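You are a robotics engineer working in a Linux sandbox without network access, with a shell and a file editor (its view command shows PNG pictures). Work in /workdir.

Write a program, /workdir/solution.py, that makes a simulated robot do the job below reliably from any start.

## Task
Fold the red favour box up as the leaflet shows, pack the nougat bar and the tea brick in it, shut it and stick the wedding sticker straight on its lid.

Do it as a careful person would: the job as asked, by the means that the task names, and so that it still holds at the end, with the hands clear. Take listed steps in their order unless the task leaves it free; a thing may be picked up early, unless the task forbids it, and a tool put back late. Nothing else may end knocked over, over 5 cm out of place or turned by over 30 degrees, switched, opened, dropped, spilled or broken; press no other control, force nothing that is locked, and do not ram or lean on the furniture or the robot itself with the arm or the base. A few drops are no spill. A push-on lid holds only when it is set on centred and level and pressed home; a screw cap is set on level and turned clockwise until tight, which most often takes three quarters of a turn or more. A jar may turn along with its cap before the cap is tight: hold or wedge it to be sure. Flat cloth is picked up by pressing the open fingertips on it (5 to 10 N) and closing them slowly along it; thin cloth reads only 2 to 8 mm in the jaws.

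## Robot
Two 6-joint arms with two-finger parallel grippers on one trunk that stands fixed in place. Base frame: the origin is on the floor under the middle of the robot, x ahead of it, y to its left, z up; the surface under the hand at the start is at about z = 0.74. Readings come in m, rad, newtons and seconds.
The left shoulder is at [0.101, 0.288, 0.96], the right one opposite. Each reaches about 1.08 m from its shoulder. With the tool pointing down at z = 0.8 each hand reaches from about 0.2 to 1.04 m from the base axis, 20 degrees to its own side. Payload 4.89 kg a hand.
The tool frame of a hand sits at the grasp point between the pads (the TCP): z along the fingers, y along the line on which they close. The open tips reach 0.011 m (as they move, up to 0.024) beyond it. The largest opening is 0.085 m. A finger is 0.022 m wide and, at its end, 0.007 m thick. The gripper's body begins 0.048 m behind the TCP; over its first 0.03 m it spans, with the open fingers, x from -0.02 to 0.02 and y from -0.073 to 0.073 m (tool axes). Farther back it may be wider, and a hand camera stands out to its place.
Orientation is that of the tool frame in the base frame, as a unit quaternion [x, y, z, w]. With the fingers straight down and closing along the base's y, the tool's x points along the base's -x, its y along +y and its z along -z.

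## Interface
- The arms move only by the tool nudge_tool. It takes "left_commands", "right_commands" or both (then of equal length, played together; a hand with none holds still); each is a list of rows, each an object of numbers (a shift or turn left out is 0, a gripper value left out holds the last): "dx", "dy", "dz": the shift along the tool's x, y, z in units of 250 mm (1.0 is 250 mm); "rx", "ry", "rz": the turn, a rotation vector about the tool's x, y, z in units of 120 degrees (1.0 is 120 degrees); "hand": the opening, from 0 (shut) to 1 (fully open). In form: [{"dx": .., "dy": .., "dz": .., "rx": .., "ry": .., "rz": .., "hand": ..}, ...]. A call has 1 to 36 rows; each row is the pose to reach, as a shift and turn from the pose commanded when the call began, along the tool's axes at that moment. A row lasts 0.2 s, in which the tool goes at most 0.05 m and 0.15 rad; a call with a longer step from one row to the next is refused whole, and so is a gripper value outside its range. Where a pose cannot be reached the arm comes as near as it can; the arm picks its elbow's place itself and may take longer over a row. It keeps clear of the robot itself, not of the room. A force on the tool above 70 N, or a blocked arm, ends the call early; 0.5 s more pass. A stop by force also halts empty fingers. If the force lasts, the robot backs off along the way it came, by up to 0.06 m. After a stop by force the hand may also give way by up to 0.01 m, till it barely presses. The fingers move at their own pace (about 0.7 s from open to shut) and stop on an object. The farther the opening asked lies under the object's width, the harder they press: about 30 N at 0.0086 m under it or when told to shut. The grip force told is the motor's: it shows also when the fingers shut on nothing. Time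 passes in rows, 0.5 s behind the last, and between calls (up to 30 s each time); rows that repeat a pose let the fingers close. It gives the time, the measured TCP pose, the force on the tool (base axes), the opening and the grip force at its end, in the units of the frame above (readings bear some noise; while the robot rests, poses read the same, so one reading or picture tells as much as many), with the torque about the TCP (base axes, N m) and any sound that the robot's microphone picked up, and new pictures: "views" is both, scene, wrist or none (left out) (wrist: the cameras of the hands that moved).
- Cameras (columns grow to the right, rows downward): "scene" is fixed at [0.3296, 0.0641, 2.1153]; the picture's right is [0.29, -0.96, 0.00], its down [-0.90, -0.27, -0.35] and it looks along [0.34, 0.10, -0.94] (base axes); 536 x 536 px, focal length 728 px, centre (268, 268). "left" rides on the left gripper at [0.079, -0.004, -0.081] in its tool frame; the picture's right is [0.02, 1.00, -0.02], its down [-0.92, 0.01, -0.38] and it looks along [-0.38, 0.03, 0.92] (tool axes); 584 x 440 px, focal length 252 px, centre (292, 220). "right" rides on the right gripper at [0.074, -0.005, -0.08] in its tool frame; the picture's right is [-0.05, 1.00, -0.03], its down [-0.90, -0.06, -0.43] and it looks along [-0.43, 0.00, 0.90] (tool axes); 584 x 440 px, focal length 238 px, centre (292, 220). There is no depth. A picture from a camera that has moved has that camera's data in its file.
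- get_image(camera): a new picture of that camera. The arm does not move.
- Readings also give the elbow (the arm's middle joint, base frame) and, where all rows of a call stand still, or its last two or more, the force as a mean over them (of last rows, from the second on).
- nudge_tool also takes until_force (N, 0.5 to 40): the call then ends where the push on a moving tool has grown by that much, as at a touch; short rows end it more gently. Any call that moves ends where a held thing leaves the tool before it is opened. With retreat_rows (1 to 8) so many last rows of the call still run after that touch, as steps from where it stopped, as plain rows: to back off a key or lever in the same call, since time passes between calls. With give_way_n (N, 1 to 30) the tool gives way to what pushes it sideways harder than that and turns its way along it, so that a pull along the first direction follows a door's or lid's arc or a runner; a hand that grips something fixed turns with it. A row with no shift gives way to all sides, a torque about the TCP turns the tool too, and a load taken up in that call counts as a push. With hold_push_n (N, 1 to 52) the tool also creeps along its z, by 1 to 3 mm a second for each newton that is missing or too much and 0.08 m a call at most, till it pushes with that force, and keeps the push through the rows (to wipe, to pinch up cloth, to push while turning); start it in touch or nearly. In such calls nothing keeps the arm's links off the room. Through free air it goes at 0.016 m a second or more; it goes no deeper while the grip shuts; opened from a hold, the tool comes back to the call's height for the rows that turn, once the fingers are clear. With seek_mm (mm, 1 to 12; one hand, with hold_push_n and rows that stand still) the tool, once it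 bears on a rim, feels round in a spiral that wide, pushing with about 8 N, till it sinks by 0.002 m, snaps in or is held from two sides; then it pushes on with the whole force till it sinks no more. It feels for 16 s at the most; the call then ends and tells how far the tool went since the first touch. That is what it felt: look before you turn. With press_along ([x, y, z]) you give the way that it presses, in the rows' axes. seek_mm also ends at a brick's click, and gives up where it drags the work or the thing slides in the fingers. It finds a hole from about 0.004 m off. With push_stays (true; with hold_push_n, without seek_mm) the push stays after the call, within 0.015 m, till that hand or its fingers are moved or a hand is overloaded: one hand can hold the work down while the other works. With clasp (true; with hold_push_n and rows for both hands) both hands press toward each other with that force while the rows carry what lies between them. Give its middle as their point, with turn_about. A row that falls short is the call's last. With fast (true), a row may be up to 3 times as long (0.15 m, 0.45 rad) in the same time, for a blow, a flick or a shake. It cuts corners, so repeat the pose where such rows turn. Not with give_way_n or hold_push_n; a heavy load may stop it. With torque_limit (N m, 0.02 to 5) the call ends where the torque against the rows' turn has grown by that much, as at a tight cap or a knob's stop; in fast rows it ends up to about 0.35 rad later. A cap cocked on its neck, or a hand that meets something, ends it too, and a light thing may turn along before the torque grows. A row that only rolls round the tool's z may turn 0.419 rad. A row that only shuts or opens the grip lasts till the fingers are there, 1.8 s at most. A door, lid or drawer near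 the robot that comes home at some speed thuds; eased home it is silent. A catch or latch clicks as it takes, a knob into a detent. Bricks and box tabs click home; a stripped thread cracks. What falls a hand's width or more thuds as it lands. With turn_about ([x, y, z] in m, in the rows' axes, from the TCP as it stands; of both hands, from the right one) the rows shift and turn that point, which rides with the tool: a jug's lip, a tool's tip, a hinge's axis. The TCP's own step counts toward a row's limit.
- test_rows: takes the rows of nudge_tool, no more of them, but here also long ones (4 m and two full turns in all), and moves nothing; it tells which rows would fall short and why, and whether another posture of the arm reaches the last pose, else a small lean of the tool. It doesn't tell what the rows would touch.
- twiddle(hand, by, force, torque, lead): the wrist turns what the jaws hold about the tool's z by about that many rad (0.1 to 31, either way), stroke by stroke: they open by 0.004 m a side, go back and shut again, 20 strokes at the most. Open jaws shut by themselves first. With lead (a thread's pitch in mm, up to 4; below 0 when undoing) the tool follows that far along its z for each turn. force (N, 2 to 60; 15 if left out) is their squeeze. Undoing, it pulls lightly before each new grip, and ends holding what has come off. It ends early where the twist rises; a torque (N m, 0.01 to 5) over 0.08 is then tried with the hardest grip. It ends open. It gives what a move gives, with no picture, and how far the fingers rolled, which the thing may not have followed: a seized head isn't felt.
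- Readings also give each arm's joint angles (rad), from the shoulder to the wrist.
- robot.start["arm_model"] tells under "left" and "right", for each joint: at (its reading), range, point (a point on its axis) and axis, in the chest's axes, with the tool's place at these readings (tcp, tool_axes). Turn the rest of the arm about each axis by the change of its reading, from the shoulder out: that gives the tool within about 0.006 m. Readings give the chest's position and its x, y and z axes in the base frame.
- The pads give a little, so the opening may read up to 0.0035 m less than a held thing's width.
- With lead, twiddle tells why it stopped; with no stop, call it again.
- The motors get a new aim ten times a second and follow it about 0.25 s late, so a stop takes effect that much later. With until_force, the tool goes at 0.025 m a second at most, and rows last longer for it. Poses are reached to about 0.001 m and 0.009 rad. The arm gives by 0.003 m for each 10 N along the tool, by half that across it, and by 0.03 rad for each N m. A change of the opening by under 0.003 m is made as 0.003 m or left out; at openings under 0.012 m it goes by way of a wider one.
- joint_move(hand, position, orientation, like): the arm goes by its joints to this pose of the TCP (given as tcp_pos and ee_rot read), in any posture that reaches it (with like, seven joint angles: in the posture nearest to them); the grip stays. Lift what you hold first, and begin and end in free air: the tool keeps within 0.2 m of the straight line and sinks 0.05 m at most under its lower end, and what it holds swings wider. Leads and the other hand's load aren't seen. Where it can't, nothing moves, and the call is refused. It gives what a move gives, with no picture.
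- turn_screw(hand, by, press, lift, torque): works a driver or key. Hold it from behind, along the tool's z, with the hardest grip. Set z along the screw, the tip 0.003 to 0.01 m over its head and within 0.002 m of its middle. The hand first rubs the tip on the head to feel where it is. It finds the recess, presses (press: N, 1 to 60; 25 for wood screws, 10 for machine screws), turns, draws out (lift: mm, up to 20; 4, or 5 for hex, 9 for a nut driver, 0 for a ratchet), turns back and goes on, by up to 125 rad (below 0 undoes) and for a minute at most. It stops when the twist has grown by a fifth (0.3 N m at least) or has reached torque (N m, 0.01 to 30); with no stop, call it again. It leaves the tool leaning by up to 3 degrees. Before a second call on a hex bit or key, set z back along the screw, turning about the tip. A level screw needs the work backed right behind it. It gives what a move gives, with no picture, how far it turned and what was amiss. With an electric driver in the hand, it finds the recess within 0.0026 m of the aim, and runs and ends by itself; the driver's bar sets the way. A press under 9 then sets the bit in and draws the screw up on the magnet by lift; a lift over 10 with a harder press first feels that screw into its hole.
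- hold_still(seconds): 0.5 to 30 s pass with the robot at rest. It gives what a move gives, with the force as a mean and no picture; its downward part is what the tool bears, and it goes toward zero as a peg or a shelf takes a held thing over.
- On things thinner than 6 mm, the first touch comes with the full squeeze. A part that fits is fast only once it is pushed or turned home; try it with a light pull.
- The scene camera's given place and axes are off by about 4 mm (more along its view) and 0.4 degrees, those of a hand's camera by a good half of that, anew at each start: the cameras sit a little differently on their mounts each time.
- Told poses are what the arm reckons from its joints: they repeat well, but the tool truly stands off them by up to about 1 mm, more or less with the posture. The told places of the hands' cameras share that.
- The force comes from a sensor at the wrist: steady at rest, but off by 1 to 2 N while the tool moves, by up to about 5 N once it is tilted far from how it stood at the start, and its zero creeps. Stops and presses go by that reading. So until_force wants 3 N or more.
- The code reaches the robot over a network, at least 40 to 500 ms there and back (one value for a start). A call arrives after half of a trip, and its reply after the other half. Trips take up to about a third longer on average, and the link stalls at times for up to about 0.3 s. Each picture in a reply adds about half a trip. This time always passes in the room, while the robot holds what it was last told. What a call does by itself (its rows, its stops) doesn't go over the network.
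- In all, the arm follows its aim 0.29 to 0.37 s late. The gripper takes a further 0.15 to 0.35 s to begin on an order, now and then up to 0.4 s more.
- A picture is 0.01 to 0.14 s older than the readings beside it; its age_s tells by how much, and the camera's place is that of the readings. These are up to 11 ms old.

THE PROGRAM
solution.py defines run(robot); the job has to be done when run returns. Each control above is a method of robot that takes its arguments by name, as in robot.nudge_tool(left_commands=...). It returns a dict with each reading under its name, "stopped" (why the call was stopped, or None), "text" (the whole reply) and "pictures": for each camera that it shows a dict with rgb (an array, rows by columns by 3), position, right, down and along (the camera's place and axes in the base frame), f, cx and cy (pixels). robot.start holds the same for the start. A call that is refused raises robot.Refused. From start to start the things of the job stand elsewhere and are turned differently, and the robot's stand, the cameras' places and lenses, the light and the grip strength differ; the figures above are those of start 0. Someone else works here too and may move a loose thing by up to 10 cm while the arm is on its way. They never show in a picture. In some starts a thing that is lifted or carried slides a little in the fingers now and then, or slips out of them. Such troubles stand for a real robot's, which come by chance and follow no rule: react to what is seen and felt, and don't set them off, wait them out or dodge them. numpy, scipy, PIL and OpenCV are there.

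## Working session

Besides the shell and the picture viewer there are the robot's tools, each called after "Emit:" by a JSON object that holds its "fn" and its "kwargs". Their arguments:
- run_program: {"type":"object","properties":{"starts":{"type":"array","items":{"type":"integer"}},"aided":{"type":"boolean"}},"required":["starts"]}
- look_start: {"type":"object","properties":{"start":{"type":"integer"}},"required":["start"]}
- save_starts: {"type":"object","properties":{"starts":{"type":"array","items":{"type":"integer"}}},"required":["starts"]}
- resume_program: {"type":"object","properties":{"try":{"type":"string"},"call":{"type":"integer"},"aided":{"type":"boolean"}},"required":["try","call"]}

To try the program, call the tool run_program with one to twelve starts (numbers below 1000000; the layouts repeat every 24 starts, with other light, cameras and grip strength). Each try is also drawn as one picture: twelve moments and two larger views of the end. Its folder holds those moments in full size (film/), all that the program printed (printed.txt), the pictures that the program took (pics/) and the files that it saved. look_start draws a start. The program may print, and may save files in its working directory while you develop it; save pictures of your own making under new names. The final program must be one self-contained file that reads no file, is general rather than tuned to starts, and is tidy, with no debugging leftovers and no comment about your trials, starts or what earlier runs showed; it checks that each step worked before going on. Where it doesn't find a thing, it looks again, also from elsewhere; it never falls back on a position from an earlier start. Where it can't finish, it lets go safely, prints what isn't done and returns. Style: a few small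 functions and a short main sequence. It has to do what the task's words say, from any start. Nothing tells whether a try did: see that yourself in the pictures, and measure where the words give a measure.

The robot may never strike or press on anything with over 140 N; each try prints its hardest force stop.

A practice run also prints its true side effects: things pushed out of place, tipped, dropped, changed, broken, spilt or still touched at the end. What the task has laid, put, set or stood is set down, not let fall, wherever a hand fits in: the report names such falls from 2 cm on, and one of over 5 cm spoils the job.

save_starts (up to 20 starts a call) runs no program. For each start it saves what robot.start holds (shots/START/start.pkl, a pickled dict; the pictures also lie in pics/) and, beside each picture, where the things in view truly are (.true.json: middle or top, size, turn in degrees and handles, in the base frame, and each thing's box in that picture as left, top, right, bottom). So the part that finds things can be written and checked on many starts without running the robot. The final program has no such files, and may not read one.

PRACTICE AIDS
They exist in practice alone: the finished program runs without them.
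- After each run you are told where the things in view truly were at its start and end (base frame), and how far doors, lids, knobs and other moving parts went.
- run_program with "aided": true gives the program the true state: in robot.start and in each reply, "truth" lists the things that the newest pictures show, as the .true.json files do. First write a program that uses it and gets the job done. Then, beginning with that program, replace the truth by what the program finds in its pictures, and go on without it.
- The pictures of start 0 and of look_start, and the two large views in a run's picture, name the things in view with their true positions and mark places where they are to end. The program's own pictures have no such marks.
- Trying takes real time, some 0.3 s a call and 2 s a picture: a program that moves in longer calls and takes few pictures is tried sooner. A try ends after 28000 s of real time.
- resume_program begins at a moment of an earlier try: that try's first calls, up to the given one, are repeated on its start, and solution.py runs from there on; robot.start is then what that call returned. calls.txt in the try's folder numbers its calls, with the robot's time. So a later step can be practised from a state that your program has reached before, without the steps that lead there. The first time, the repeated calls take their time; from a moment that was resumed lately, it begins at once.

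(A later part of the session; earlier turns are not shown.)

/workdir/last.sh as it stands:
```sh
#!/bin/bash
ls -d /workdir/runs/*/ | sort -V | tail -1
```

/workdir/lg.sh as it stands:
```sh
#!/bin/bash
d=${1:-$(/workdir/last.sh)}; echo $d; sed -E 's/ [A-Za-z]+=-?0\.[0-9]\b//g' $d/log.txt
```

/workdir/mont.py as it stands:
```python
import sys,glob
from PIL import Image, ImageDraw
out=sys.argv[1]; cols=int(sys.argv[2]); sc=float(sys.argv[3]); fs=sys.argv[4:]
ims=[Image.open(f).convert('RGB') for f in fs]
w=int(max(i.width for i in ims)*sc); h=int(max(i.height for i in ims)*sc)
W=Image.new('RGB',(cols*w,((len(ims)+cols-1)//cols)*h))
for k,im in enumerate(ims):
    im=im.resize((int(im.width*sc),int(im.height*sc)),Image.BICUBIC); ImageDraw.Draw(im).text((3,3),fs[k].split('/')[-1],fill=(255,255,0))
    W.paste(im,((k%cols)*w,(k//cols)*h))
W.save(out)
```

Emit:
{"fn": "resume_program", "kwargs": {"try": "040_start7", "call": 428, "aided": true}}

```text
start 7: the program ran to its end; ended at 641 s after 14 calls; force stops 0; side effects: none; picture: runs/041_start7/film.png
truly, at the start (base frame, m): red favour box middle [0.735, -0.068, 0.747], turned -97.0 degrees; nougat bar middle [0.741, 0.25, 0.756], turned -3.0 degrees; red favour box inside top [0.739, -0.068, 0.749], turned -97.0 degrees; tea brick middle [0.901, 0.233, 0.756], turned 99.0 degrees; wedding sticker middle [0.998, -0.313, 0.82], turned -71.0 degrees; red favour box left inner wall middle [0.76, 0.134, 0.747], turned to 0.0 degrees (shut 90.0, open 0.0); red favour box right inner wall middle [0.709, -0.269, 0.747], turned to 0.0 degrees (shut 90.0, open 0.0); red favour box left front ear middle [0.659, 0.062, 0.747], turned to -0.0 degrees (shut 90.0, open 0.0); red favour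 box left wall top middle [0.755, 0.098, 0.747], turned to 0.0 degrees (shut 90.0, open 0.0); red favour box right wall top middle [0.714, -0.233, 0.747], turned to 0.0 degrees (shut 90.0, open 0.0); red favour box right front ear middle [0.629, -0.174, 0.747], turned to -0.0 degrees (shut 90.0, open 0.0); red favour box left outer wall middle [0.751, 0.061, 0.747], turned to -0.0 degrees (shut 90.0, open 0.0); red favour box right outer wall middle [0.718, -0.196, 0.747], turned to -0.0 degrees (shut 90.0, open 0.0); red favour box right back ear middle [0.81, -0.197, 0.747], turned to 0.0 degrees (shut 90.0, open 0.0); red favour box left back ear middle [0.84, 0.039, 0.747], turned to 0.0 degrees (shut 90.0, open 0.0); red favour box front wall middle [0.643, -0.056, 0.747], turned to 0.0 degrees (shut 90.0, open 0.0)
truly, at the end (base frame, m): nougat bar middle [0.741, 0.25, 0.756], turned -3.0 degrees; tea brick middle [0.901, 0.233, 0.756], turned 99.0 degrees; wedding sticker middle [0.998, -0.313, 0.82], turned -71.0 degrees; label feeder middle [1.041, -0.298, 0.783], turned -71.0 degrees; red favour box left wall top middle [0.747, 0.023, 0.814], turned to 90.7 degrees (shut 90.0, open 0.0); red favour box left outer wall middle [0.747, 0.026, 0.781], turned to 89.6 degrees (shut 90.0, open 0.0); red favour box left inner wall middle [0.747, 0.019, 0.781], turned to 88.7 degrees (shut 90.0, open 0.0); red favour box right wall top middle [0.729, -0.162, 0.814], turned to 92.5 degrees (shut 90.0, open 0.0); red favour box right outer wall middle [0.729, -0.165, 0.781], turned to 89.6 degrees (shut 90.0, open 0.0); red favour box right inner wall middle [0.73, -0.158, 0.781], turned to 86.9 degrees (shut 90.0, open 0.0); red favour box lid middle [0.739,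 -0.069, 0.812], turned to 91.2 degrees (shut 90.0, open 0.0); red favour box back wall middle [0.797, -0.075, 0.781], turned to 91.0 degrees (shut 90.0, open 0.0); red favour box front wall middle [0.679, -0.064, 0.78], turned to 89.3 degrees (shut 90.0, open 0.0)
truly, parts that move: red favour box left inner wall turns from 90 (shut) to 0 (open) degrees: 0 at the start, 0 to 88.7 on the way, 88.7 at the end; red favour box right inner wall turns from 90 (shut) to 0 (open) degrees: 0 at the start, 0 to 86.9 on the way, 86.9 at the end; red favour box left front ear turns from 90 (shut) to 0 (open) degrees: -0 at the start, -0 to 89.5 on the way, 89.5 at the end; red favour box left wall top turns from 90 (shut) to 0 (open) degrees: 0 at the start, 0 to 90.7 on the way, 90.7 at the end; red favour box right wall top turns from 90 (shut) to 0 (open) degrees: 0 at the start, 0 to 92.8 on the way, 92.5 at the end; red favour box right front ear turns from 90 (shut) to 0 (open) degrees: -0 at the start, -0 to 89.5 on the way, 89.5 at the end; red favour box left outer wall turns from 90 (shut) to 0 (open) degrees: -0 at the start, -0 to 90.4 on the way, 89.6 at the end; red favour box right outer wall turns from 90 (shut) to 0 (open) degrees: -0 at the start, -0 to 90.4 on the way, 89.6 at the end
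```

```bash
cd /workdir && ./lg.sh; python3 mont.py v/m.png 2 1.2 $(ls $(./last.sh)pics/*.png | tail -5) $(ls $(./last.sh)film/* | tail -3 | head -1)
```

```text
/workdir/runs/041_start7/
#9 lid B=91 F=89 Li=89 Lo=90 Lt=91 Lw=98 Rfe=90 Ri=87 Ro=90 Rt=92 Rw=98 lid=91 tuck=88
{'name': 'wedding sticker', 'centre': [0.998, -0.313, 0.82], 'size': [0.06, 0.076, 0.0], 'yaw': -71.0, 'tilt': 0, 'foot_top_z': [0.819, 0.822], 'n': 9} {'name': 'label feeder', 'centre': [1.041, -0.298, 0.783], 'size': [0.12, 0.118, 0.075], 'yaw': -71.0, 'tilt': 0, 'foot_top_z': [0.746, 0.821], 'n': 4}
#11 look 
111.31341861929366 [-0.1  0.9  0.   1.   2.3  1.4 -0.4]
#13 look 
219.32321235753477 [-0.2  0.9  0.   1.5  3.2  1.2 -1.9]
  #14 stopped: stopped in row 4 (right hand): the arm was blocked; the commanded pose is now the measured one
EXC Trouble('the right hand was stopped in row 4 (right hand): the arm was blocked; the commanded pose is now the measured one') ['main:650', 'move:148', 'nudge:116']
```

View /workdir/v/m.png

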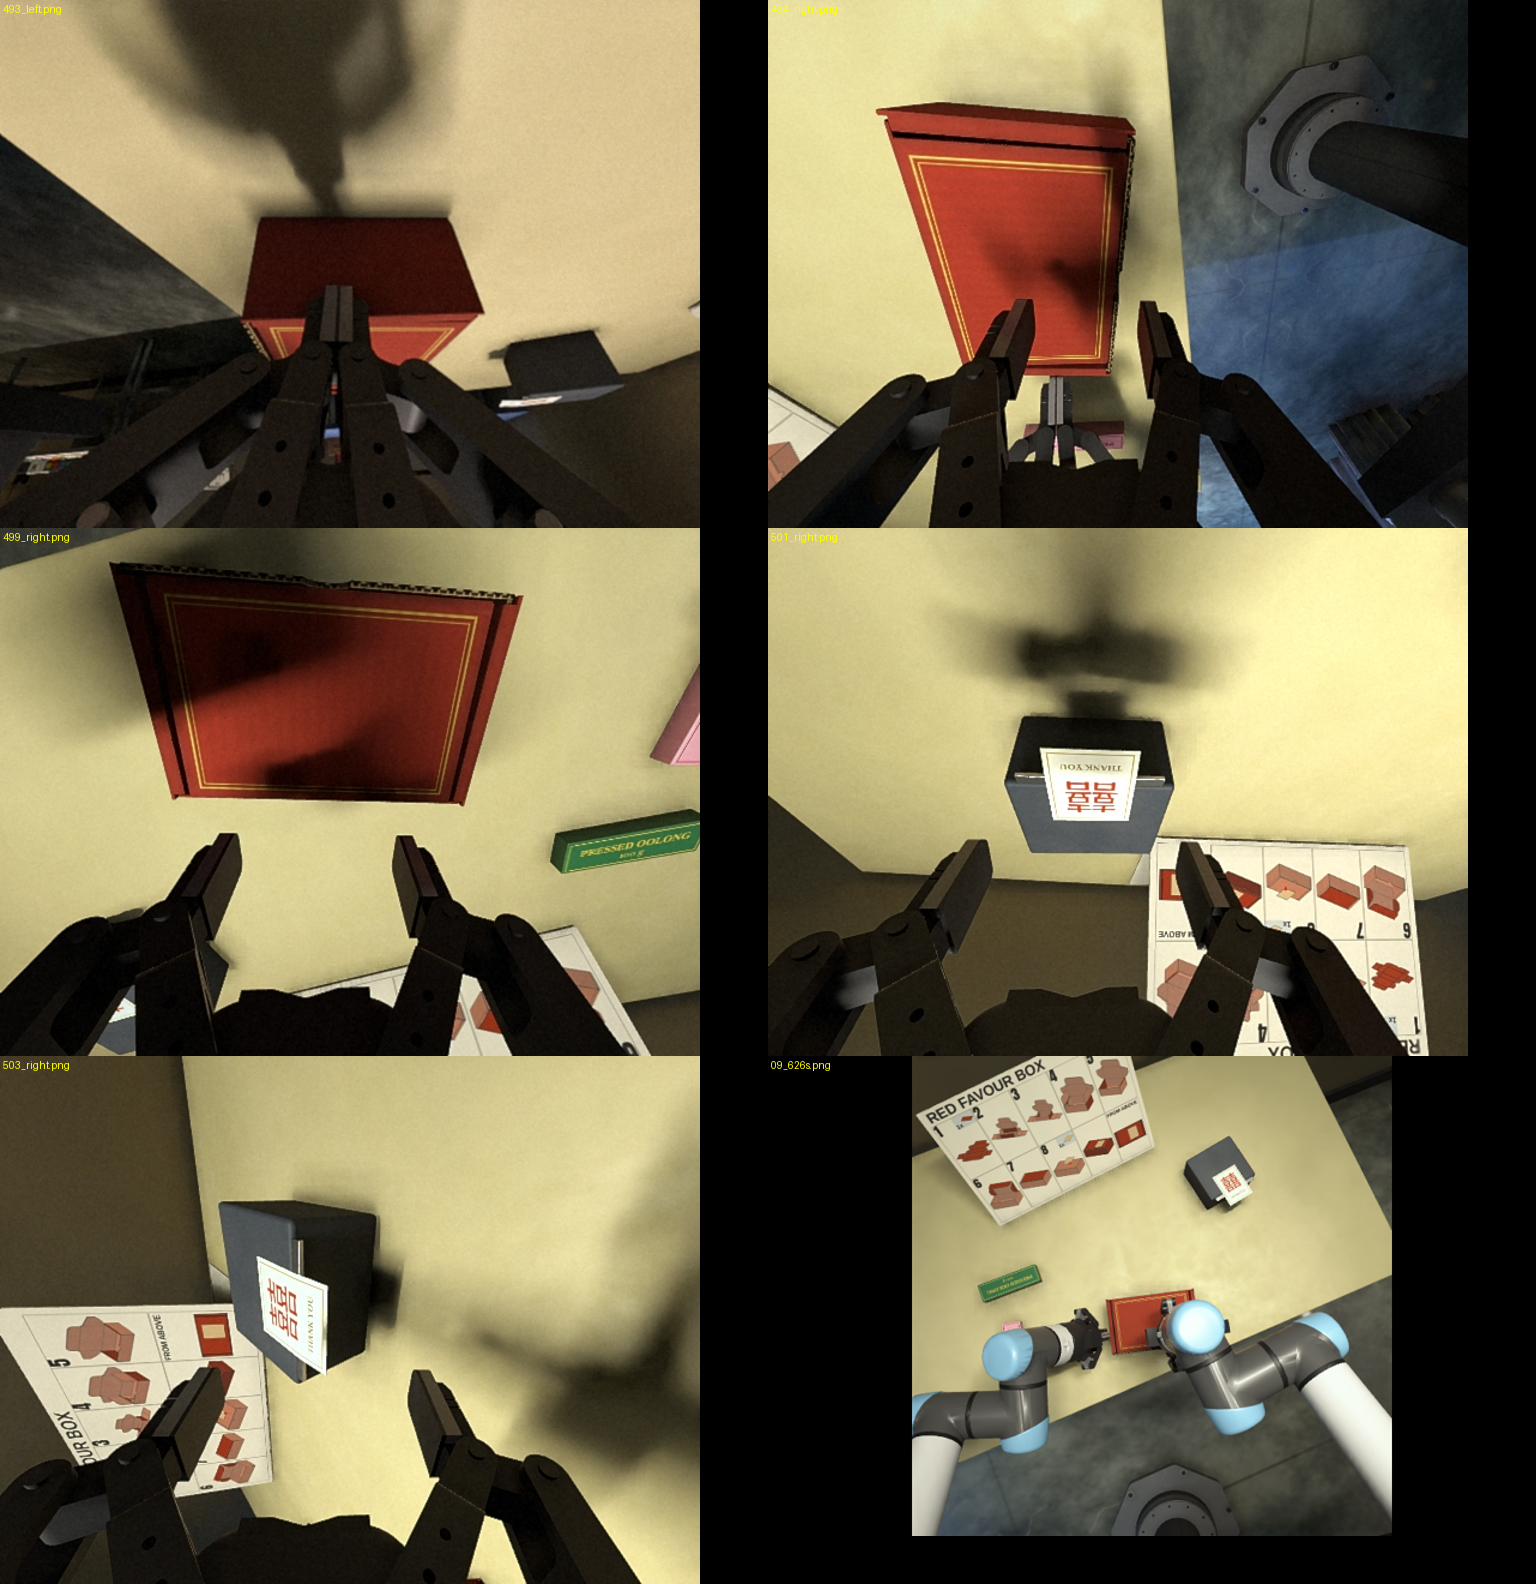

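```bash
cd /workdir && ls . src dev && cat src/a_motion.py src/b_box.py
```

```text
.:
__pycache__
dev
last.sh
lg.sh
mk.sh
mkt.sh
mont.py
off.sh
pics
runs
shots
solution.py
src
start0
tab.py
v

dev:
boxf.py
col.py
dbg.py
e1.py
e2.py
e3.py
e4.py
e5.py
ears.py
f1.py
f2.py
f3.py
f4.py
f5.py
k1.py
kin.py
lib0.py
main.py
t.py
t2.py
x1.py

src:
a_motion.py
b_box.py
"""Folds the red favour box, packs the two bars, shuts the lid and puts the sticker on.

Lengths are in mm and angles in degrees. The box frame has its origin on the table under the
middle of the box's floor, x toward the lid, y to the left. A side is +1 (left) or -1 (right).
"""
import re

import cv2
import numpy as np
from scipy.spatial.transform import Rotation

X, Y, Z = np.eye(3)
LEFT, RIGHT = 1, -1
TOUCHED, LOST = 'as much as was asked', 'left the tool'
DOWN = np.diag([-1.0, 1.0, -1.0])


class Trouble(Exception):
    """A step did not work and cannot be put right."""


def unit(v):
    return np.asarray(v, float) / np.linalg.norm(v)


def rot(axis, degrees):
    return Rotation.from_rotvec(unit(axis) * np.radians(degrees)).as_matrix()


def sin(degrees):
    return np.sin(np.radians(degrees))


def cos(degrees):
    return np.cos(np.radians(degrees))


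def span(first, last, step):
    return np.linspace(first, last, int(np.ceil(abs(last - first) / step)) + 1)


def tool(spin=0, lean_x=0, lean_y=0):
    """Fingers down and closing along y, spun about the vertical, the wrist leant toward +x and +y."""
    return rot(Y, lean_x) @ rot(X, -lean_y) @ rot(Z, spin) @ DOWN


def tip_reach(gap):
    """How far the fingertips stand beyond the TCP at this opening."""
    return np.sqrt(57.5 ** 2 - (gap / 2 - 5.5) ** 2) - 33


class Frame:
    def __init__(self, origin=(0, 0, 0), yaw=0.0):
        self.origin, self.yaw = np.array(origin, float), yaw

    @property
    def axes(self):
        return rot(Z, self.yaw)

    def world(self, point):
        return self.origin + np.asarray(point, float) @ self.axes.T

    def local(self, point):
        return (np.asarray(point, float) - self.origin) @ self.axes


WORLD = Frame()
STILL = (None,)


class Hand:
    """One arm. A waypoint is (point between the fingertips, tool axes, opening), in a frame."""

    def __init__(self, robot, side, readings):
        self.robot, self.side, self.readings = robot, side, readings
        self.name = 'left' if side == LEFT else 'right'
        self.gap = self.width
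        self.shoulder = np.add(readings['chest position'], robot.start['arm_model'][self.name]['point'][0]) * 1000

    def read(self, key):
        return np.array(self.readings[f'{self.name}_{key}'], float)

    @property
    def pose(self):
        return self.read('tcp_pos') * 1000, Rotation.from_quat(self.read('ee_rot')).as_matrix()

    @property
    def width(self):
        return float(self.read('gripper_width')) * 1000

    def tip(self, frame):
        place, axes = self.pose
        return frame.local(place + axes[:, 2] * tip_reach(self.gap))

    def axes(self, frame):
        return frame.axes.T @ self.pose[1]

    def force(self, frame):
        return self.read('ft_force') @ frame.axes

    def slack(self, frame, tip, axes):
        """How much farther the arm could stretch with its shut fingertips in this pose."""
        along = frame.axes @ axes[:, 2]
        wrist = frame.world(tip) - 266 * along - self.shoulder
        distance = np.hypot(*wrist[:2])
        bearing = np.arctan2(wrist[1], wrist[0]) + self.side * np.arcsin(134 / distance)
        link = unit([-along[2], along[0] * np.cos(bearing) + along[1] * np.sin(bearing)])
        return 817 - np.linalg.norm([np.sqrt(distance ** 2 - 134 ** 2), wrist[2]] - 100 * link)

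    def nudge(self, rows, **options):
        reply = self.robot.nudge_tool(**{self.name + '_commands': rows}, **options)
        self.readings.update(reply)
        if 'out of reach' in reply['text']:
            raise Trouble(f'the {self.name} hand cannot reach')
        if reply['stopped'] and not any(words in reply['stopped'] for words in (TOUCHED, LOST)):
            raise Trouble(f"the {self.name} hand was {reply['stopped']}")
        return reply

    def plan(self, frame, waypoints, step, turn):
        """Cuts the way through the waypoints into TCP poses one row apart."""
        tip, axes, gap = self.tip(frame), self.axes(frame), self.gap
        poses = []
        for waypoint in waypoints:
            to_tip, to_axes, to_gap = (old if new is None else new for old, new in
                                       zip((tip, axes, gap), (*waypoint, None, None)))
            shift, swing = np.subtract(to_tip, tip), Rotation.from_matrix(axes.T @ to_axes).as_rotvec()
            count = int(np.ceil(max(np.linalg.norm(shift) / step, np.degrees(np.linalg.norm(swing)) / turn, 1)))
            for part in np.arange(1, count + 1) / count:
                now = frame.axes @ axes @ Rotation.from_rotvec(swing * part).as_matrix()
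                opening = gap + (to_gap - gap) * part
                poses.append((frame.world(tip + shift * part) - now[:, 2] * tip_reach(opening), now, opening))
            tip, axes, gap = np.array(to_tip, float), to_axes, to_gap
        return poses

    def row(self, start, place, axes, gap):
        change = [*(place - start[0]) @ start[1] / 250,
                  *Rotation.from_matrix(start[1].T @ axes).as_rotvec(degrees=True) / 120]
        row = dict(zip(('dx', 'dy', 'dz', 'rx', 'ry', 'rz'), map(float, change)))
        if gap != self.gap:
            row['hand'], self.gap = float(np.clip(gap / 85, 0, 1)), gap
        return row

    def move(self, frame, *waypoints, step=40, turn=8, **options):
        """Goes through the waypoints; only a touch that was asked for ends the way early."""
        poses, start = self.plan(frame, waypoints, step, turn), self.pose
        while poses:
            batch = poses[:36]
            stopped = self.nudge([self.row(start, *pose) for pose in batch], **options)['stopped']
            if not stopped:
                poses, start = poses[36:], batch[-1]
            elif TOUCHED in stopped:
                return True
            else:
                poses, start = poses[int(re.search(r'row (\d+)', stopped)[1]) - 1:], self.pose
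                self.gap = self.width
        return False

    def shift(self, frame, by, **options):
        return self.move(frame, (self.tip(frame) + by,), **options)

    def grip(self, gap):
        self.gap = gap
        self.nudge([{'hand': gap / 85}])
        return self.width

    def touch(self, frame, by, force=3):
        """Moves by at most this much; tells whether something was met."""
        return self.shift(frame, by, step=2.5, until_force=force)

    def push(self, frame, along, force, *waypoints, **options):
        """Goes through the waypoints while it keeps up a push."""
        return self.move(frame, *waypoints, hold_push_n=force,
                         press_along=(unit(along) @ self.axes(frame)).tolist(), **options)

    def press(self, force):
        """Presses straight down, with no drag to a side, until the hand is next moved."""
        self.push(WORLD, -Z, force, *[STILL] * 5, push_stays=True)
        for _ in range(2):
            drag = self.force(WORLD) * [1, 1, 0]
            if np.linalg.norm(drag) > 3.5:
                self.push(WORLD, -Z, force, (self.tip(WORLD) + .17 * drag,), STILL, STILL, push_stays=True)

    def wait(self, seconds):
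        self.readings.update(self.robot.hold_still(seconds=seconds))


FRONT, BACK = -1, 1
SIDES = ENDS = (1, -1)
CARD = 3.0


class Box(Frame):
    """The carton: where it lies, its length, width and height, and how far each flap is folded."""

    def __init__(self, origin, yaw, size, folds=()):
        super().__init__(origin, yaw)
        self.L, self.W, self.H = size
        self.folds = dict(folds)

    def flaps(self):
        """Each flap as it lies flat: name, parent, a point of its crease, outward, along, outline."""
        L, W, H = self.L, self.W, self.H

        def both(*half):
            return [*half, *[(out, -along) for out, along in half[::-1]]]

        wall, lid, tuck, ear, wing = L / 2 - 3, L / 2 - 10.4, L / 2 - 16, .45 * W, H - 9
        yield 'floor', None, -W / 2 * X, X, Y, both((0, L / 2), (W, L / 2))
        yield ('wall', FRONT), 'floor', -W / 2 * X, -X, Y, both((0, wall), (H, wall), (H, 11), (H - 8, 8), (H - 11, 2))
        yield ('wall', BACK), 'floor', W / 2 * X, X, Y, both((0, wall), (H + 1, wall))
        yield 'lid', ('wall', BACK), (W / 2 + H + 1) * X, X, Y, both((0, lid), (W - 3, lid))
        yield 'tuck', 'lid', (1.5 * W + H - 2) * X, X, Y, both((0, tuck), (H - 27, tuck), (H - 13, tuck - 6), (H - 7, tuck - 20))
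        for side in SIDES:
            out = side * Y
            for end in ENDS:
                yield (('ear', end, side), ('wall', end), end * W / 2 * X + (L / 2 - 3.5) * out, out, end * X,
                       [(0, 3.5), (ear, 3.5), (ear, H - 17), (25, H - 3), (0, H - 3)])
            yield ('outer', side), 'floor', L / 2 * out, out, X, both((0, W / 2 + 1), (H, W / 2 + 1))
            yield ('rim', side), ('outer', side), (L / 2 + H) * out, out, X, both((0, W / 2 - 3), (6.9, W / 2 - 3))
            yield ('inner', side), ('rim', side), (L / 2 + H + 6.9) * out, out, X, both((0, W / 2 - 3), (H - 2.5, W / 2 - 6))
            yield (('wing', side), 'lid', (W / 2 + H + 1) * X + lid * out, out, X,
                   np.array([(0, .01), (.26, .05), (.52, .165), (.75, .3), (.92, .43), (1, .57), (1, .72), (0, .88)]) * (wing, W - 3))

    def panels(self):
        """Each flap as it now stands: a point of its crease, its axes (outward, along, inner face), its outline."""
        moves, panels = {None: (np.eye(3), CARD / 2 * Z)}, {}
        for name, parent, crease, outward, along, outline in self.flaps():
            turn, shift = moves[parent]
            place, turn = turn @ crease + shift, turn @ rot(np.cross(outward, Z), self.folds.get(name, 0))
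            moves[name] = turn, place - turn @ crease
            panels[name] = place, np.array([outward, along, Z]) @ turn.T, np.array(outline, float)
        return panels
```

```bash
cd /workdir && cat dev/dbg.py dev/f1.py dev/f2.py dev/ears.py dev/f3.py
```

```text
import pickle
np.set_printoptions(precision=1, suppress=True, linewidth=200)
def log(*a):
    with open('log.txt', 'a') as f: f.write(' '.join(map(str, a)) + '\n')
AB = {'front wall':'F','back wall':'B','lid':'lid','tuck flap':'tuck'}
for _a in ('left','right'):
    for _k,_v in {'front ear':'fe','back ear':'be','outer wall':'o','wall top':'t','inner wall':'i','lid wing':'w'}.items(): AB[_a+' '+_k]=_a[0].upper()+_v
class Spy:
    def __init__(s, robot):
        s.r = robot; s.start = robot.start; s.Refused = robot.Refused; s.n = 0; s.T = {}; s.note(robot.start)
    def note(s, o):
        for k in o.get('truth') or []: s.T[k['name'].replace('red favour box ', '')] = dict(k, n=s.n)
    def __getattr__(s, name):
        def f(**kw):
            s.n += 1
            o = getattr(s.r, name)(**kw)
            if o.get('pictures'): s.note(o)
            st = o.get('stopped')
            if st and 'as much as was asked' not in st and 'left the tool' not in st: log(f'  #{s.n} stopped:', st[:150])
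            for l in o.get('text', '').split('\n'):
                if any(w in l.lower() for w in ('sound', 'click', 'thud', 'short', 'crack')): log(f'  #{s.n}', l[:200])
            return o
        return f
class TrueJob:
    def __init__(s, robot, H=None):
        s.robot = robot = Spy(robot); s.readings = dict(robot.start)
        if 'left_tcp_pos' not in s.readings or s.readings.get('time_s', 0) > 0: s.readings.update(robot.hold_still(seconds=.5))
        s.hand = {d: Hand(robot, d, s.readings) for d in (1, -1)}
        for h in s.hand.values():
            if h.gap < 4: h.gap = 0
        s.was = {}; s.box = Frame(); s.box.H = H
        s.locate(['scene', 'left', 'right'] if 'red favour box' not in robot.T or s.readings.get('time_s', 0) > 0 else [])
    def locate(s, cams=('scene',)):
        n0 = s.robot.n + bool(cams)
        for c in cams: s.robot.get_image(camera=c)
        T = {k: v for k, v in s.robot.T.items() if v['n'] >= n0}; B = s.box
        if 'red favour box' not in T: return log('box not seen')
        b = T['red favour box']; P = lambda k: np.array(T[k]['pivot']) * 1000
        B.origin = np.array(b['centre']) * 1000 - [0, 0, 1.5]; B.L, B.W = np.array(b['size'][:2]) * 1000; B.yaw = (b['yaw'] + 180) % 180 - 90
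        if 'left outer wall' in T and 'right outer wall' in T:
            d = P('left outer wall') - P('right outer wall'); B.yaw = np.degrees(np.arctan2(-d[0], d[1]))
        if B.H is None: B.H = np.mean([np.linalg.norm(P(a + ' wall top') - P(a + ' outer wall')) for a in ('left', 'right') if a + ' wall top' in T and a + ' outer wall' in T]); log('LWH', B.L, B.W, B.H)
    def rep(s, tag, cams='', hands=(1, -1)):
        seen = {}; B = s.box
        for c in cams:
            for k in s.robot.get_image(camera={'s': 'scene', 'l': 'left', 'r': 'right'}[c]).get('truth', []):
                if 'now' in k: seen[AB[k['name'].replace('red favour box ', '')]] = k['now']
                elif k['name'] == 'red favour box': seen['box'] = '%d,%d,%d/%d/%d' % (*np.round(B.local(np.array(k['centre']) * 1000) - [0, 0, 1.5]), round((k['yaw'] - B.yaw + 180) % 180 - 90), k['tilt'])
        log(f'#{s.robot.n}', tag, *["%s:%.0f,%.0f,%.1f f%.0f,%.0f,%.0f g%.0f" % (h.name[0], *h.tip(B), *h.force(B), h.width) for h in (s.hand[d] for d in hands)],
            ' '.join(f'{k}={v}' if k == 'box' else f'{k}={v:.0f}' for k, v in sorted(seen.items()) if (v != s.was.get(k) if k == 'box' else abs(v - s.was.get(k, 0)) > 1.5)))
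        s.was.update({k: v for k, v in seen.items() if k == 'box' or abs(v - s.was.get(k, 0)) > 1.5})
def hold_down(job, side, x, y, axes, gap, force=40, above=30):
    hand, box = job.hand[side], job.box
    hand.move(box, ((x, y, above), axes, gap), ((x, y, 18),))
    hand.touch(box, -25 * Z, 4)
    hand.press(force)

def let_go(job, side, height):
    hand, box = job.hand[side], job.box
    hand.shift(box, 20 * Z, step=10)
    hand.shift(box, (height - hand.tip(box)[2]) * Z)

def lift_flap(job, hand, hinge, outward, length, axes, force, stages=(30, 52, 72)):
    """The shut fingers bear on the flap's cut edge and carry it up round its crease."""
    box = job.box
    ray = lambda a: outward * cos(a) + Z * sin(a)
    edge = hinge + outward * (length + 11)
    hand.move(box, (edge - 16 * outward + 45 * Z, axes, 0), (edge - 16 * outward + 12 * Z,))
    hand.touch(box, -16 * Z)
    level = (hand.tip(box)[2] - 2.3) * Z
    hand.move(box, (edge - 16 * outward + 7 * Z,), (edge + 5 * outward + 7 * Z,), (edge + 5 * outward + level,), step=7)
    hand.move(box, (edge + 4 * outward + level,))
    hand.touch(box, -16 * outward, 3.5)
    job.rep('edge', '', [hand.side])
    hand.touch(box, -5 * Z, 6)
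    hand.push(box, -ray(15), force, *[STILL] * 6, push_stays=True)
    job.rep('pre', '', [hand.side])
    centre = hand.tip(box) - length * outward
    for first, last in zip((0, *stages), stages):
        hand.push(box, -ray((first + last) / 2), force, *[(centre + length * ray(a),) for a in span(first, last, 6)[1:]], push_stays=True)
        job.rep('arc', '', [hand.side])

def front_up(job, side):
    box, hand = job.box, job.hand[side]
    hold_down(job, -side, box.W / 2 - 37, side * 15, tool(90 * side, 0, -side * 35), 50, 52)
    job.rep('held')
    hinge = np.array([-box.W / 2, side * 26, 0])
    lift_flap(job, hand, hinge, -X, box.H, tool(), 16)
    hand.wait(3)
    hand.move(box, (hand.tip(box) + [-3, 0, 20],), (hinge + [-38, 0, box.H + 15], tool(-90 * side, 0, side * 15), 60), STILL)
    job.rep('rest', 's'); job.locate(); assert job.robot.T['front wall']['now'] > 20
    hand.move(box, (hinge + [-38, 0, 22],), (hinge + [-25, 0, 22],), (hinge + [0, 0, box.H - 22],), step=10)
    hand.grip(0)
    job.rep('pinched', 's')

def break_back(job, side):
    box, hand, other = job.box, job.hand[side], job.hand[-side]
    let_go(job, -side, 30)
    x = box.W / 2 + box.H + 38
    other.move(box, ((60, -side * 60, 60), None, 0), ((x, -side * 60, 70), tool(0, -10, -side * 30)), turn=8.5)
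    hold_down(job, -side, x, -side * 60, tool(-90 * side, 0, -side * 35), 0, 30)
    centre = hand.tip(box) + box.W * X
    arc = lambda first, last: [(centre + box.W * (Z * sin(a) - X * cos(a)),) for a in span(first, last, 5)]
    hand.move(box, *arc(0, 110))
    job.rep('swung', 's')
    hand.wait(5)
    hand.move(box, *arc(110, 65))
    let_go(job, -side, 40)
    other.move(box, ((x, -side * 110, 95),), ((x - 40, -side * 190, 130),))
    hand.move(box, *arc(65, 0))
    job.rep('laid', 's')

def wall_point(box, end, angle, y, radius):
    """Where the shut fingertips are when their lower edge bears on the front (-1) or back (+1) wall."""
    return np.array([end * (box.W / 2 + 11 + radius * cos(angle) + 1.5 * sin(angle)), y, 3 + radius * sin(angle) - 1.5 * cos(angle)])

def overfold(job, hand, end, angle):
    box = job.box
    at = lambda a: wall_point(box, end, a, hand.side * 35, box.H - 11)
    hand.move(box, *[(at(a),) for a in span(133, angle, 3)])
    for _ in range(6):
        miss = hand.tip(box)[2] - at(angle)[2]
        job.rep(f'over {miss:.1f}', '', [hand.side])
        hand.move(box, (hand.tip(box) - Z * (.8 * miss if hand.force(box)[2] < 45 else 0),), *[STILL] * 4)
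    job.rep('held', 's')

def back_free(job, side):
    box, hand, other = job.box, job.hand[side], job.hand[-side]
    other.move(box, ((0, -side * (box.L / 2 + box.H + 28), 110), tool(0, 0, -side * 10)))
    hold_down(job, -side, 0, -side * (box.L / 2 + box.H + 28), tool(90 * side, 0, -side * 6), 55, 48)
    hand.grip(70)
    hand.move(box, (hand.tip(box) + [-20, 0, 50],), ((0, side * 190, 150), tool(0, -10, side * 45), 0))
    job.rep('freed', 's'); job.locate()

def back_up(job, side):
    box, hand = job.box, job.hand[side]
    hinge = np.array([box.W / 2, 0, 0])
    radius = box.H + box.W + 5
    def at(a, out=0):
        lean = np.interp(a, [40, 90], [-15, 0])
        axes = tool(0, lean, side * np.interp(a, [50, 90], [42, 55]))
        return (hinge + radius * (X * cos(a) + Z * sin(a)) + rot(Y, lean) @ [11, side * (box.L / 2 - 16), -15] + axes[:, 2] * (25 - out), axes, 0)
    hand.move(box, at(35, 70), *map(at, span(35, 108, 5)))
    edge, low = side * (box.L / 2 - 16), box.H - 11
    way = [(wall_point(box, 1, 108, edge, 140),), *[(wall_point(box, 1, a, edge, low), tool(0, 0, side * 55)) for a in (108, 120, 133)],
           (wall_point(box, 1, 133, side * 35, low), tool(0, 0, side * 25))]
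    hand.move(box, *way, step=12)
    job.rep('133', 's')
    overfold(job, hand, 1, 150)
    hand.move(box, *way[:0:-1], (wall_point(box, 1, 70, edge, low),), ((box.W / 2 + 55, edge, 70),), ((box.W / 2 + 55, edge + side * 30, 90),), ((box.W / 2 + 50, side * 180, 110),), step=15)
    job.rep('back rest', 's' + job.hand[-side].name[0])
    hand.move(box, ((-40, side * 190, 100), tool(0, -10, side * 15)), ((-box.W / 2 - 75, side * 35, 90),), ((-box.W / 2 - 75, side * 35, 15), tool(0, 0, side * 10)),
              *[(wall_point(box, -1, a, side * 35, low),) for a in span(50, 133, 8)])
    overfold(job, hand, -1, 150)
    hand.move(box, *[(wall_point(box, -1, a, side * 35, low),) for a in span(133, 70, 8)])
    job.rep('front rest', 'slr')

def main(robot):
    job = TrueJob(robot); box = job.box
    pusher = max((1, -1), key=lambda d: min(job.hand[d].slack(box, (230, d * 60, 80), tool(0, -15, d * 42)), job.hand[-d].slack(box, (165, -d * 60, 0), tool(0, 0, -d * 35))))
    front_up(job, pusher)
    job.locate(); break_back(job, pusher)
    back_free(job, pusher); back_up(job, pusher)
def back_ear(job, side):
    box, hand = job.box, job.hand[side]
    hinge = np.array([box.W / 2, side * (box.L / 2 - 3.5), 0])
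    def at(a, z=None):
        along, out = np.array([-sin(a), side * cos(a), 0]), np.array([cos(a), side * sin(a), 0])
        z = np.interp(a, [90, 160], [18, 8.5]) if z is None else z
        return (hinge + 36 * along + (1.5 + 11 * abs(cos(a)) + 7 * abs(sin(a))) * out + z * Z,
                tool(0, np.interp(a, [0, 40], [0, -10]), side * np.interp(a, [55, 105], [52, 5])), 0)
    first = at(-30)
    hand.move(box, ((-70, side * (box.L / 2 + 30), 110), tool(0, 0, side * 25)), ((0, side * (box.L / 2 + 70), 60), first[1], 0), (first[0] + [0, side * 45, 20],), first)
    hand.move(box, *map(at, span(-30, 90, 8)))
    hand.move(box, *map(at, span(90, 165, 8)))
    hand.move(box, *[at(165, z) for z in np.linspace(8.5, 5.5, 25)])
    job.rep('held', 's', [side])
    hand.move(box, *[(at(a, 8)[0],) for a in span(160, 80, 10)])
    hand.shift(box, [-15, 0, 90])
    job.rep('rest', 's' + hand.name[0], [side])

def front_ear(job, side):
    box, hand = job.box, job.hand[side]
    hinge = np.array([-box.W / 2, side * (box.L / 2 - 3.5), 0])
    def at(a, z=None):
        along, out = np.array([sin(a), side * cos(a), 0]), np.array([-cos(a), side * sin(a), 0])
        z = np.interp(a, [40, 90, 160], [11, 18, 8.5]) if z is None else z
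        return (hinge + 36 * along + (1.5 + 11 * abs(cos(a)) + 7 * abs(sin(a))) * out + z * Z,
                tool(0, 0, side * np.interp(a, [110, 160], [15, 5])), 0)
    hand.move(box, at(-35, 95), at(-35))
    hand.move(box, *map(at, span(-35, 40, 8)))
    job.rep('40', 's', [side])
    hand.move(box, *map(at, span(40, 165, 8)))
    hand.move(box, *[at(165, z) for z in np.linspace(8.5, 5.5, 25)])
    job.rep('held', 's', [side])
    hand.move(box, *[(at(a, 8)[0],) for a in span(165, 80, 10)])
    hand.shift(box, [0, 0, 90])
    job.rep('rest', 's' + hand.name[0], [side])

def hold_wall(job, side):
    box = job.box
    y = side * (box.L / 2 + box.H + 28)
    job.hand[side].move(box, ((-10, y, 110), tool(-90 * side, 0, side * 6), 55))
    hold_down(job, side, 0, y, tool(-90 * side, 0, side * 6), 55, 40)

def hold_floor(job, side):
    box = job.box
    y = side * (box.L / 2 - 62)
    job.hand[side].move(box, ((-40, side * 120, 100), tool(0, -8, side * 4), 0), ((-32, y, 100),))
    hold_down(job, side, -box.W / 2 + 35, y, None, 0, 35)

def side_wall(job, side):
    box, hand = job.box, job.hand[side]
    out = side * Y
    hinge, length = out * box.L / 2, 2 * box.H + 4.5
    hand.move(box, ((0, side * 200, 110), tool(-90 * side), 0))
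    lift_flap(job, hand, hinge, out, length, tool(-90 * side), 9, (25, 50, 70))
    hand.wait(2)
    hand.move(box, (hand.tip(box) + 20 * Z,), (hinge + out * (length + 35) + 110 * Z, tool(), 50))
    job.rep('rest', 's' + hand.name[0]); job.locate()
    finger = 31.5 * out + 4 * X
    hand.move(box, *[(hinge + length * (out * cos(a) + Z * sin(a)) - 20 * Z + 5 * out + finger,) for a in span(22, 90, 6)])
    job.rep('up', 's')
    top = hinge + (box.H + 3) * Z - 3 * out
    for first, last in ((10, 50), (50, 90), (90, 120)):
        hand.move(box, *[(top + 44 * (Z * cos(a) - out * sin(a)) + finger,) for a in span(first, last, 8)])
        job.rep(f'over {last}', 's')
    for gap, z in ((36, 30), (26, 24), (18, 22), (13, 22), (8, 22), (3, 22)):
        hand.move(box, (hinge + out * (2 - max(gap, 10) / 2) + 4 * X + z * Z, None, gap), STILL, STILL, STILL, step=3)
        job.rep(f'gap {gap}', 's')
    hand.grip(24); hand.shift(box, 80 * Z)
    job.rep('done', 'slr')

def main(robot):
    job = TrueJob(robot); box = job.box
    back_up(job, RIGHT); back_ear(job, RIGHT); front_ear(job, RIGHT)
    hold_wall(job, RIGHT); let_go(job, LEFT, 110); job.locate()
    back_ear(job, LEFT); front_ear(job, LEFT)
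    hold_floor(job, LEFT); let_go(job, RIGHT, 110); job.locate()
    side_wall(job, RIGHT)
def back_ear_way(box, side):
    """Shut fingers that pass under the lid's wing, behind the ear, and sweep it round."""
    way = [(36, 62, 30, 0, 52), (36, 26, 14, 0, 52), (0, 28, 14, -3, 52), (-20, 26, 16, -10, 50), (-34, 16, 20, -16, 42),
           (-38, 4, 22, -20, 30), (-38, -12, 20, -20, 25), (-34, -23, 15, -21, 20), (-28, -30, 11, -23, 15)]
    return [((box.W / 2 + x, side * (box.L / 2 - 3.5 + y), z), tool(0, lean_x, side * lean_y), 0) for x, y, z, lean_x, lean_y in way]

def front_ear_pose(box, side, angle, gap=4.5, lift=0):
    turn = rot(Y, -3) @ rot(Z, -side * angle)
    return (np.array([-box.W / 2, side * (box.L / 2 - 3.5), lift]) + turn @ [0, side * (.45 * box.W - 13), box.H - 27], turn @ tool(90 * side), gap)
def back_ear(job, side):
    box, hand = job.box, job.hand[side]
    way = back_ear_way(box, side)
    hand.move(box, ((-50, side * (box.L / 2 + 40), 110), tool(0, -5, side * 25), 0), ((0, side * (box.L / 2 + 70), 60), way[0][1]), *way[:2])
    hand.move(box, *way[2:], *[STILL] * 20, step=6)
    job.rep('held', 's', [side])
    hand.move(box, *way[-2:3:-1], ((0, side * (box.L / 2 + 40), 50),), ((-30, side * (box.L / 2 + 40), 105), tool(0, -8, side * 8)), step=15)
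    job.rep('rest', 's' + hand.name[0], [side])

def front_ear(job, side):
    box, hand = job.box, job.hand[side]
    at = lambda *a: front_ear_pose(box, side, *a)
    hand.move(box, at(-10, 44, 55), at(-10, 44))
    hand.grip(4.5)
    job.rep('fork', 's', [side])
    for a, b in ((-10, 45), (45, 100), (100, 145)):
        hand.move(box, *map(at, span(a, b, 8)))
        job.rep(f'to {b}', 's', [side])
    hand.wait(4)
    hand.move(box, *map(at, span(145, 85, 8)), at(85, 16), STILL, STILL, at(85, 16, 60))
    job.rep('rest', 's' + hand.name[0], [side])

def main(robot):
    job = TrueJob(robot); box = job.box
    job.hand[RIGHT].shift(box, [-15, 0, 60])
    back_ear(job, RIGHT); front_ear(job, RIGHT)
    hold_wall(job, RIGHT); let_go(job, LEFT, 110); job.locate()
    back_ear(job, LEFT); front_ear(job, LEFT)
    hold_floor(job, LEFT); let_go(job, RIGHT, 110); job.locate()
    side_wall(job, RIGHT)
```

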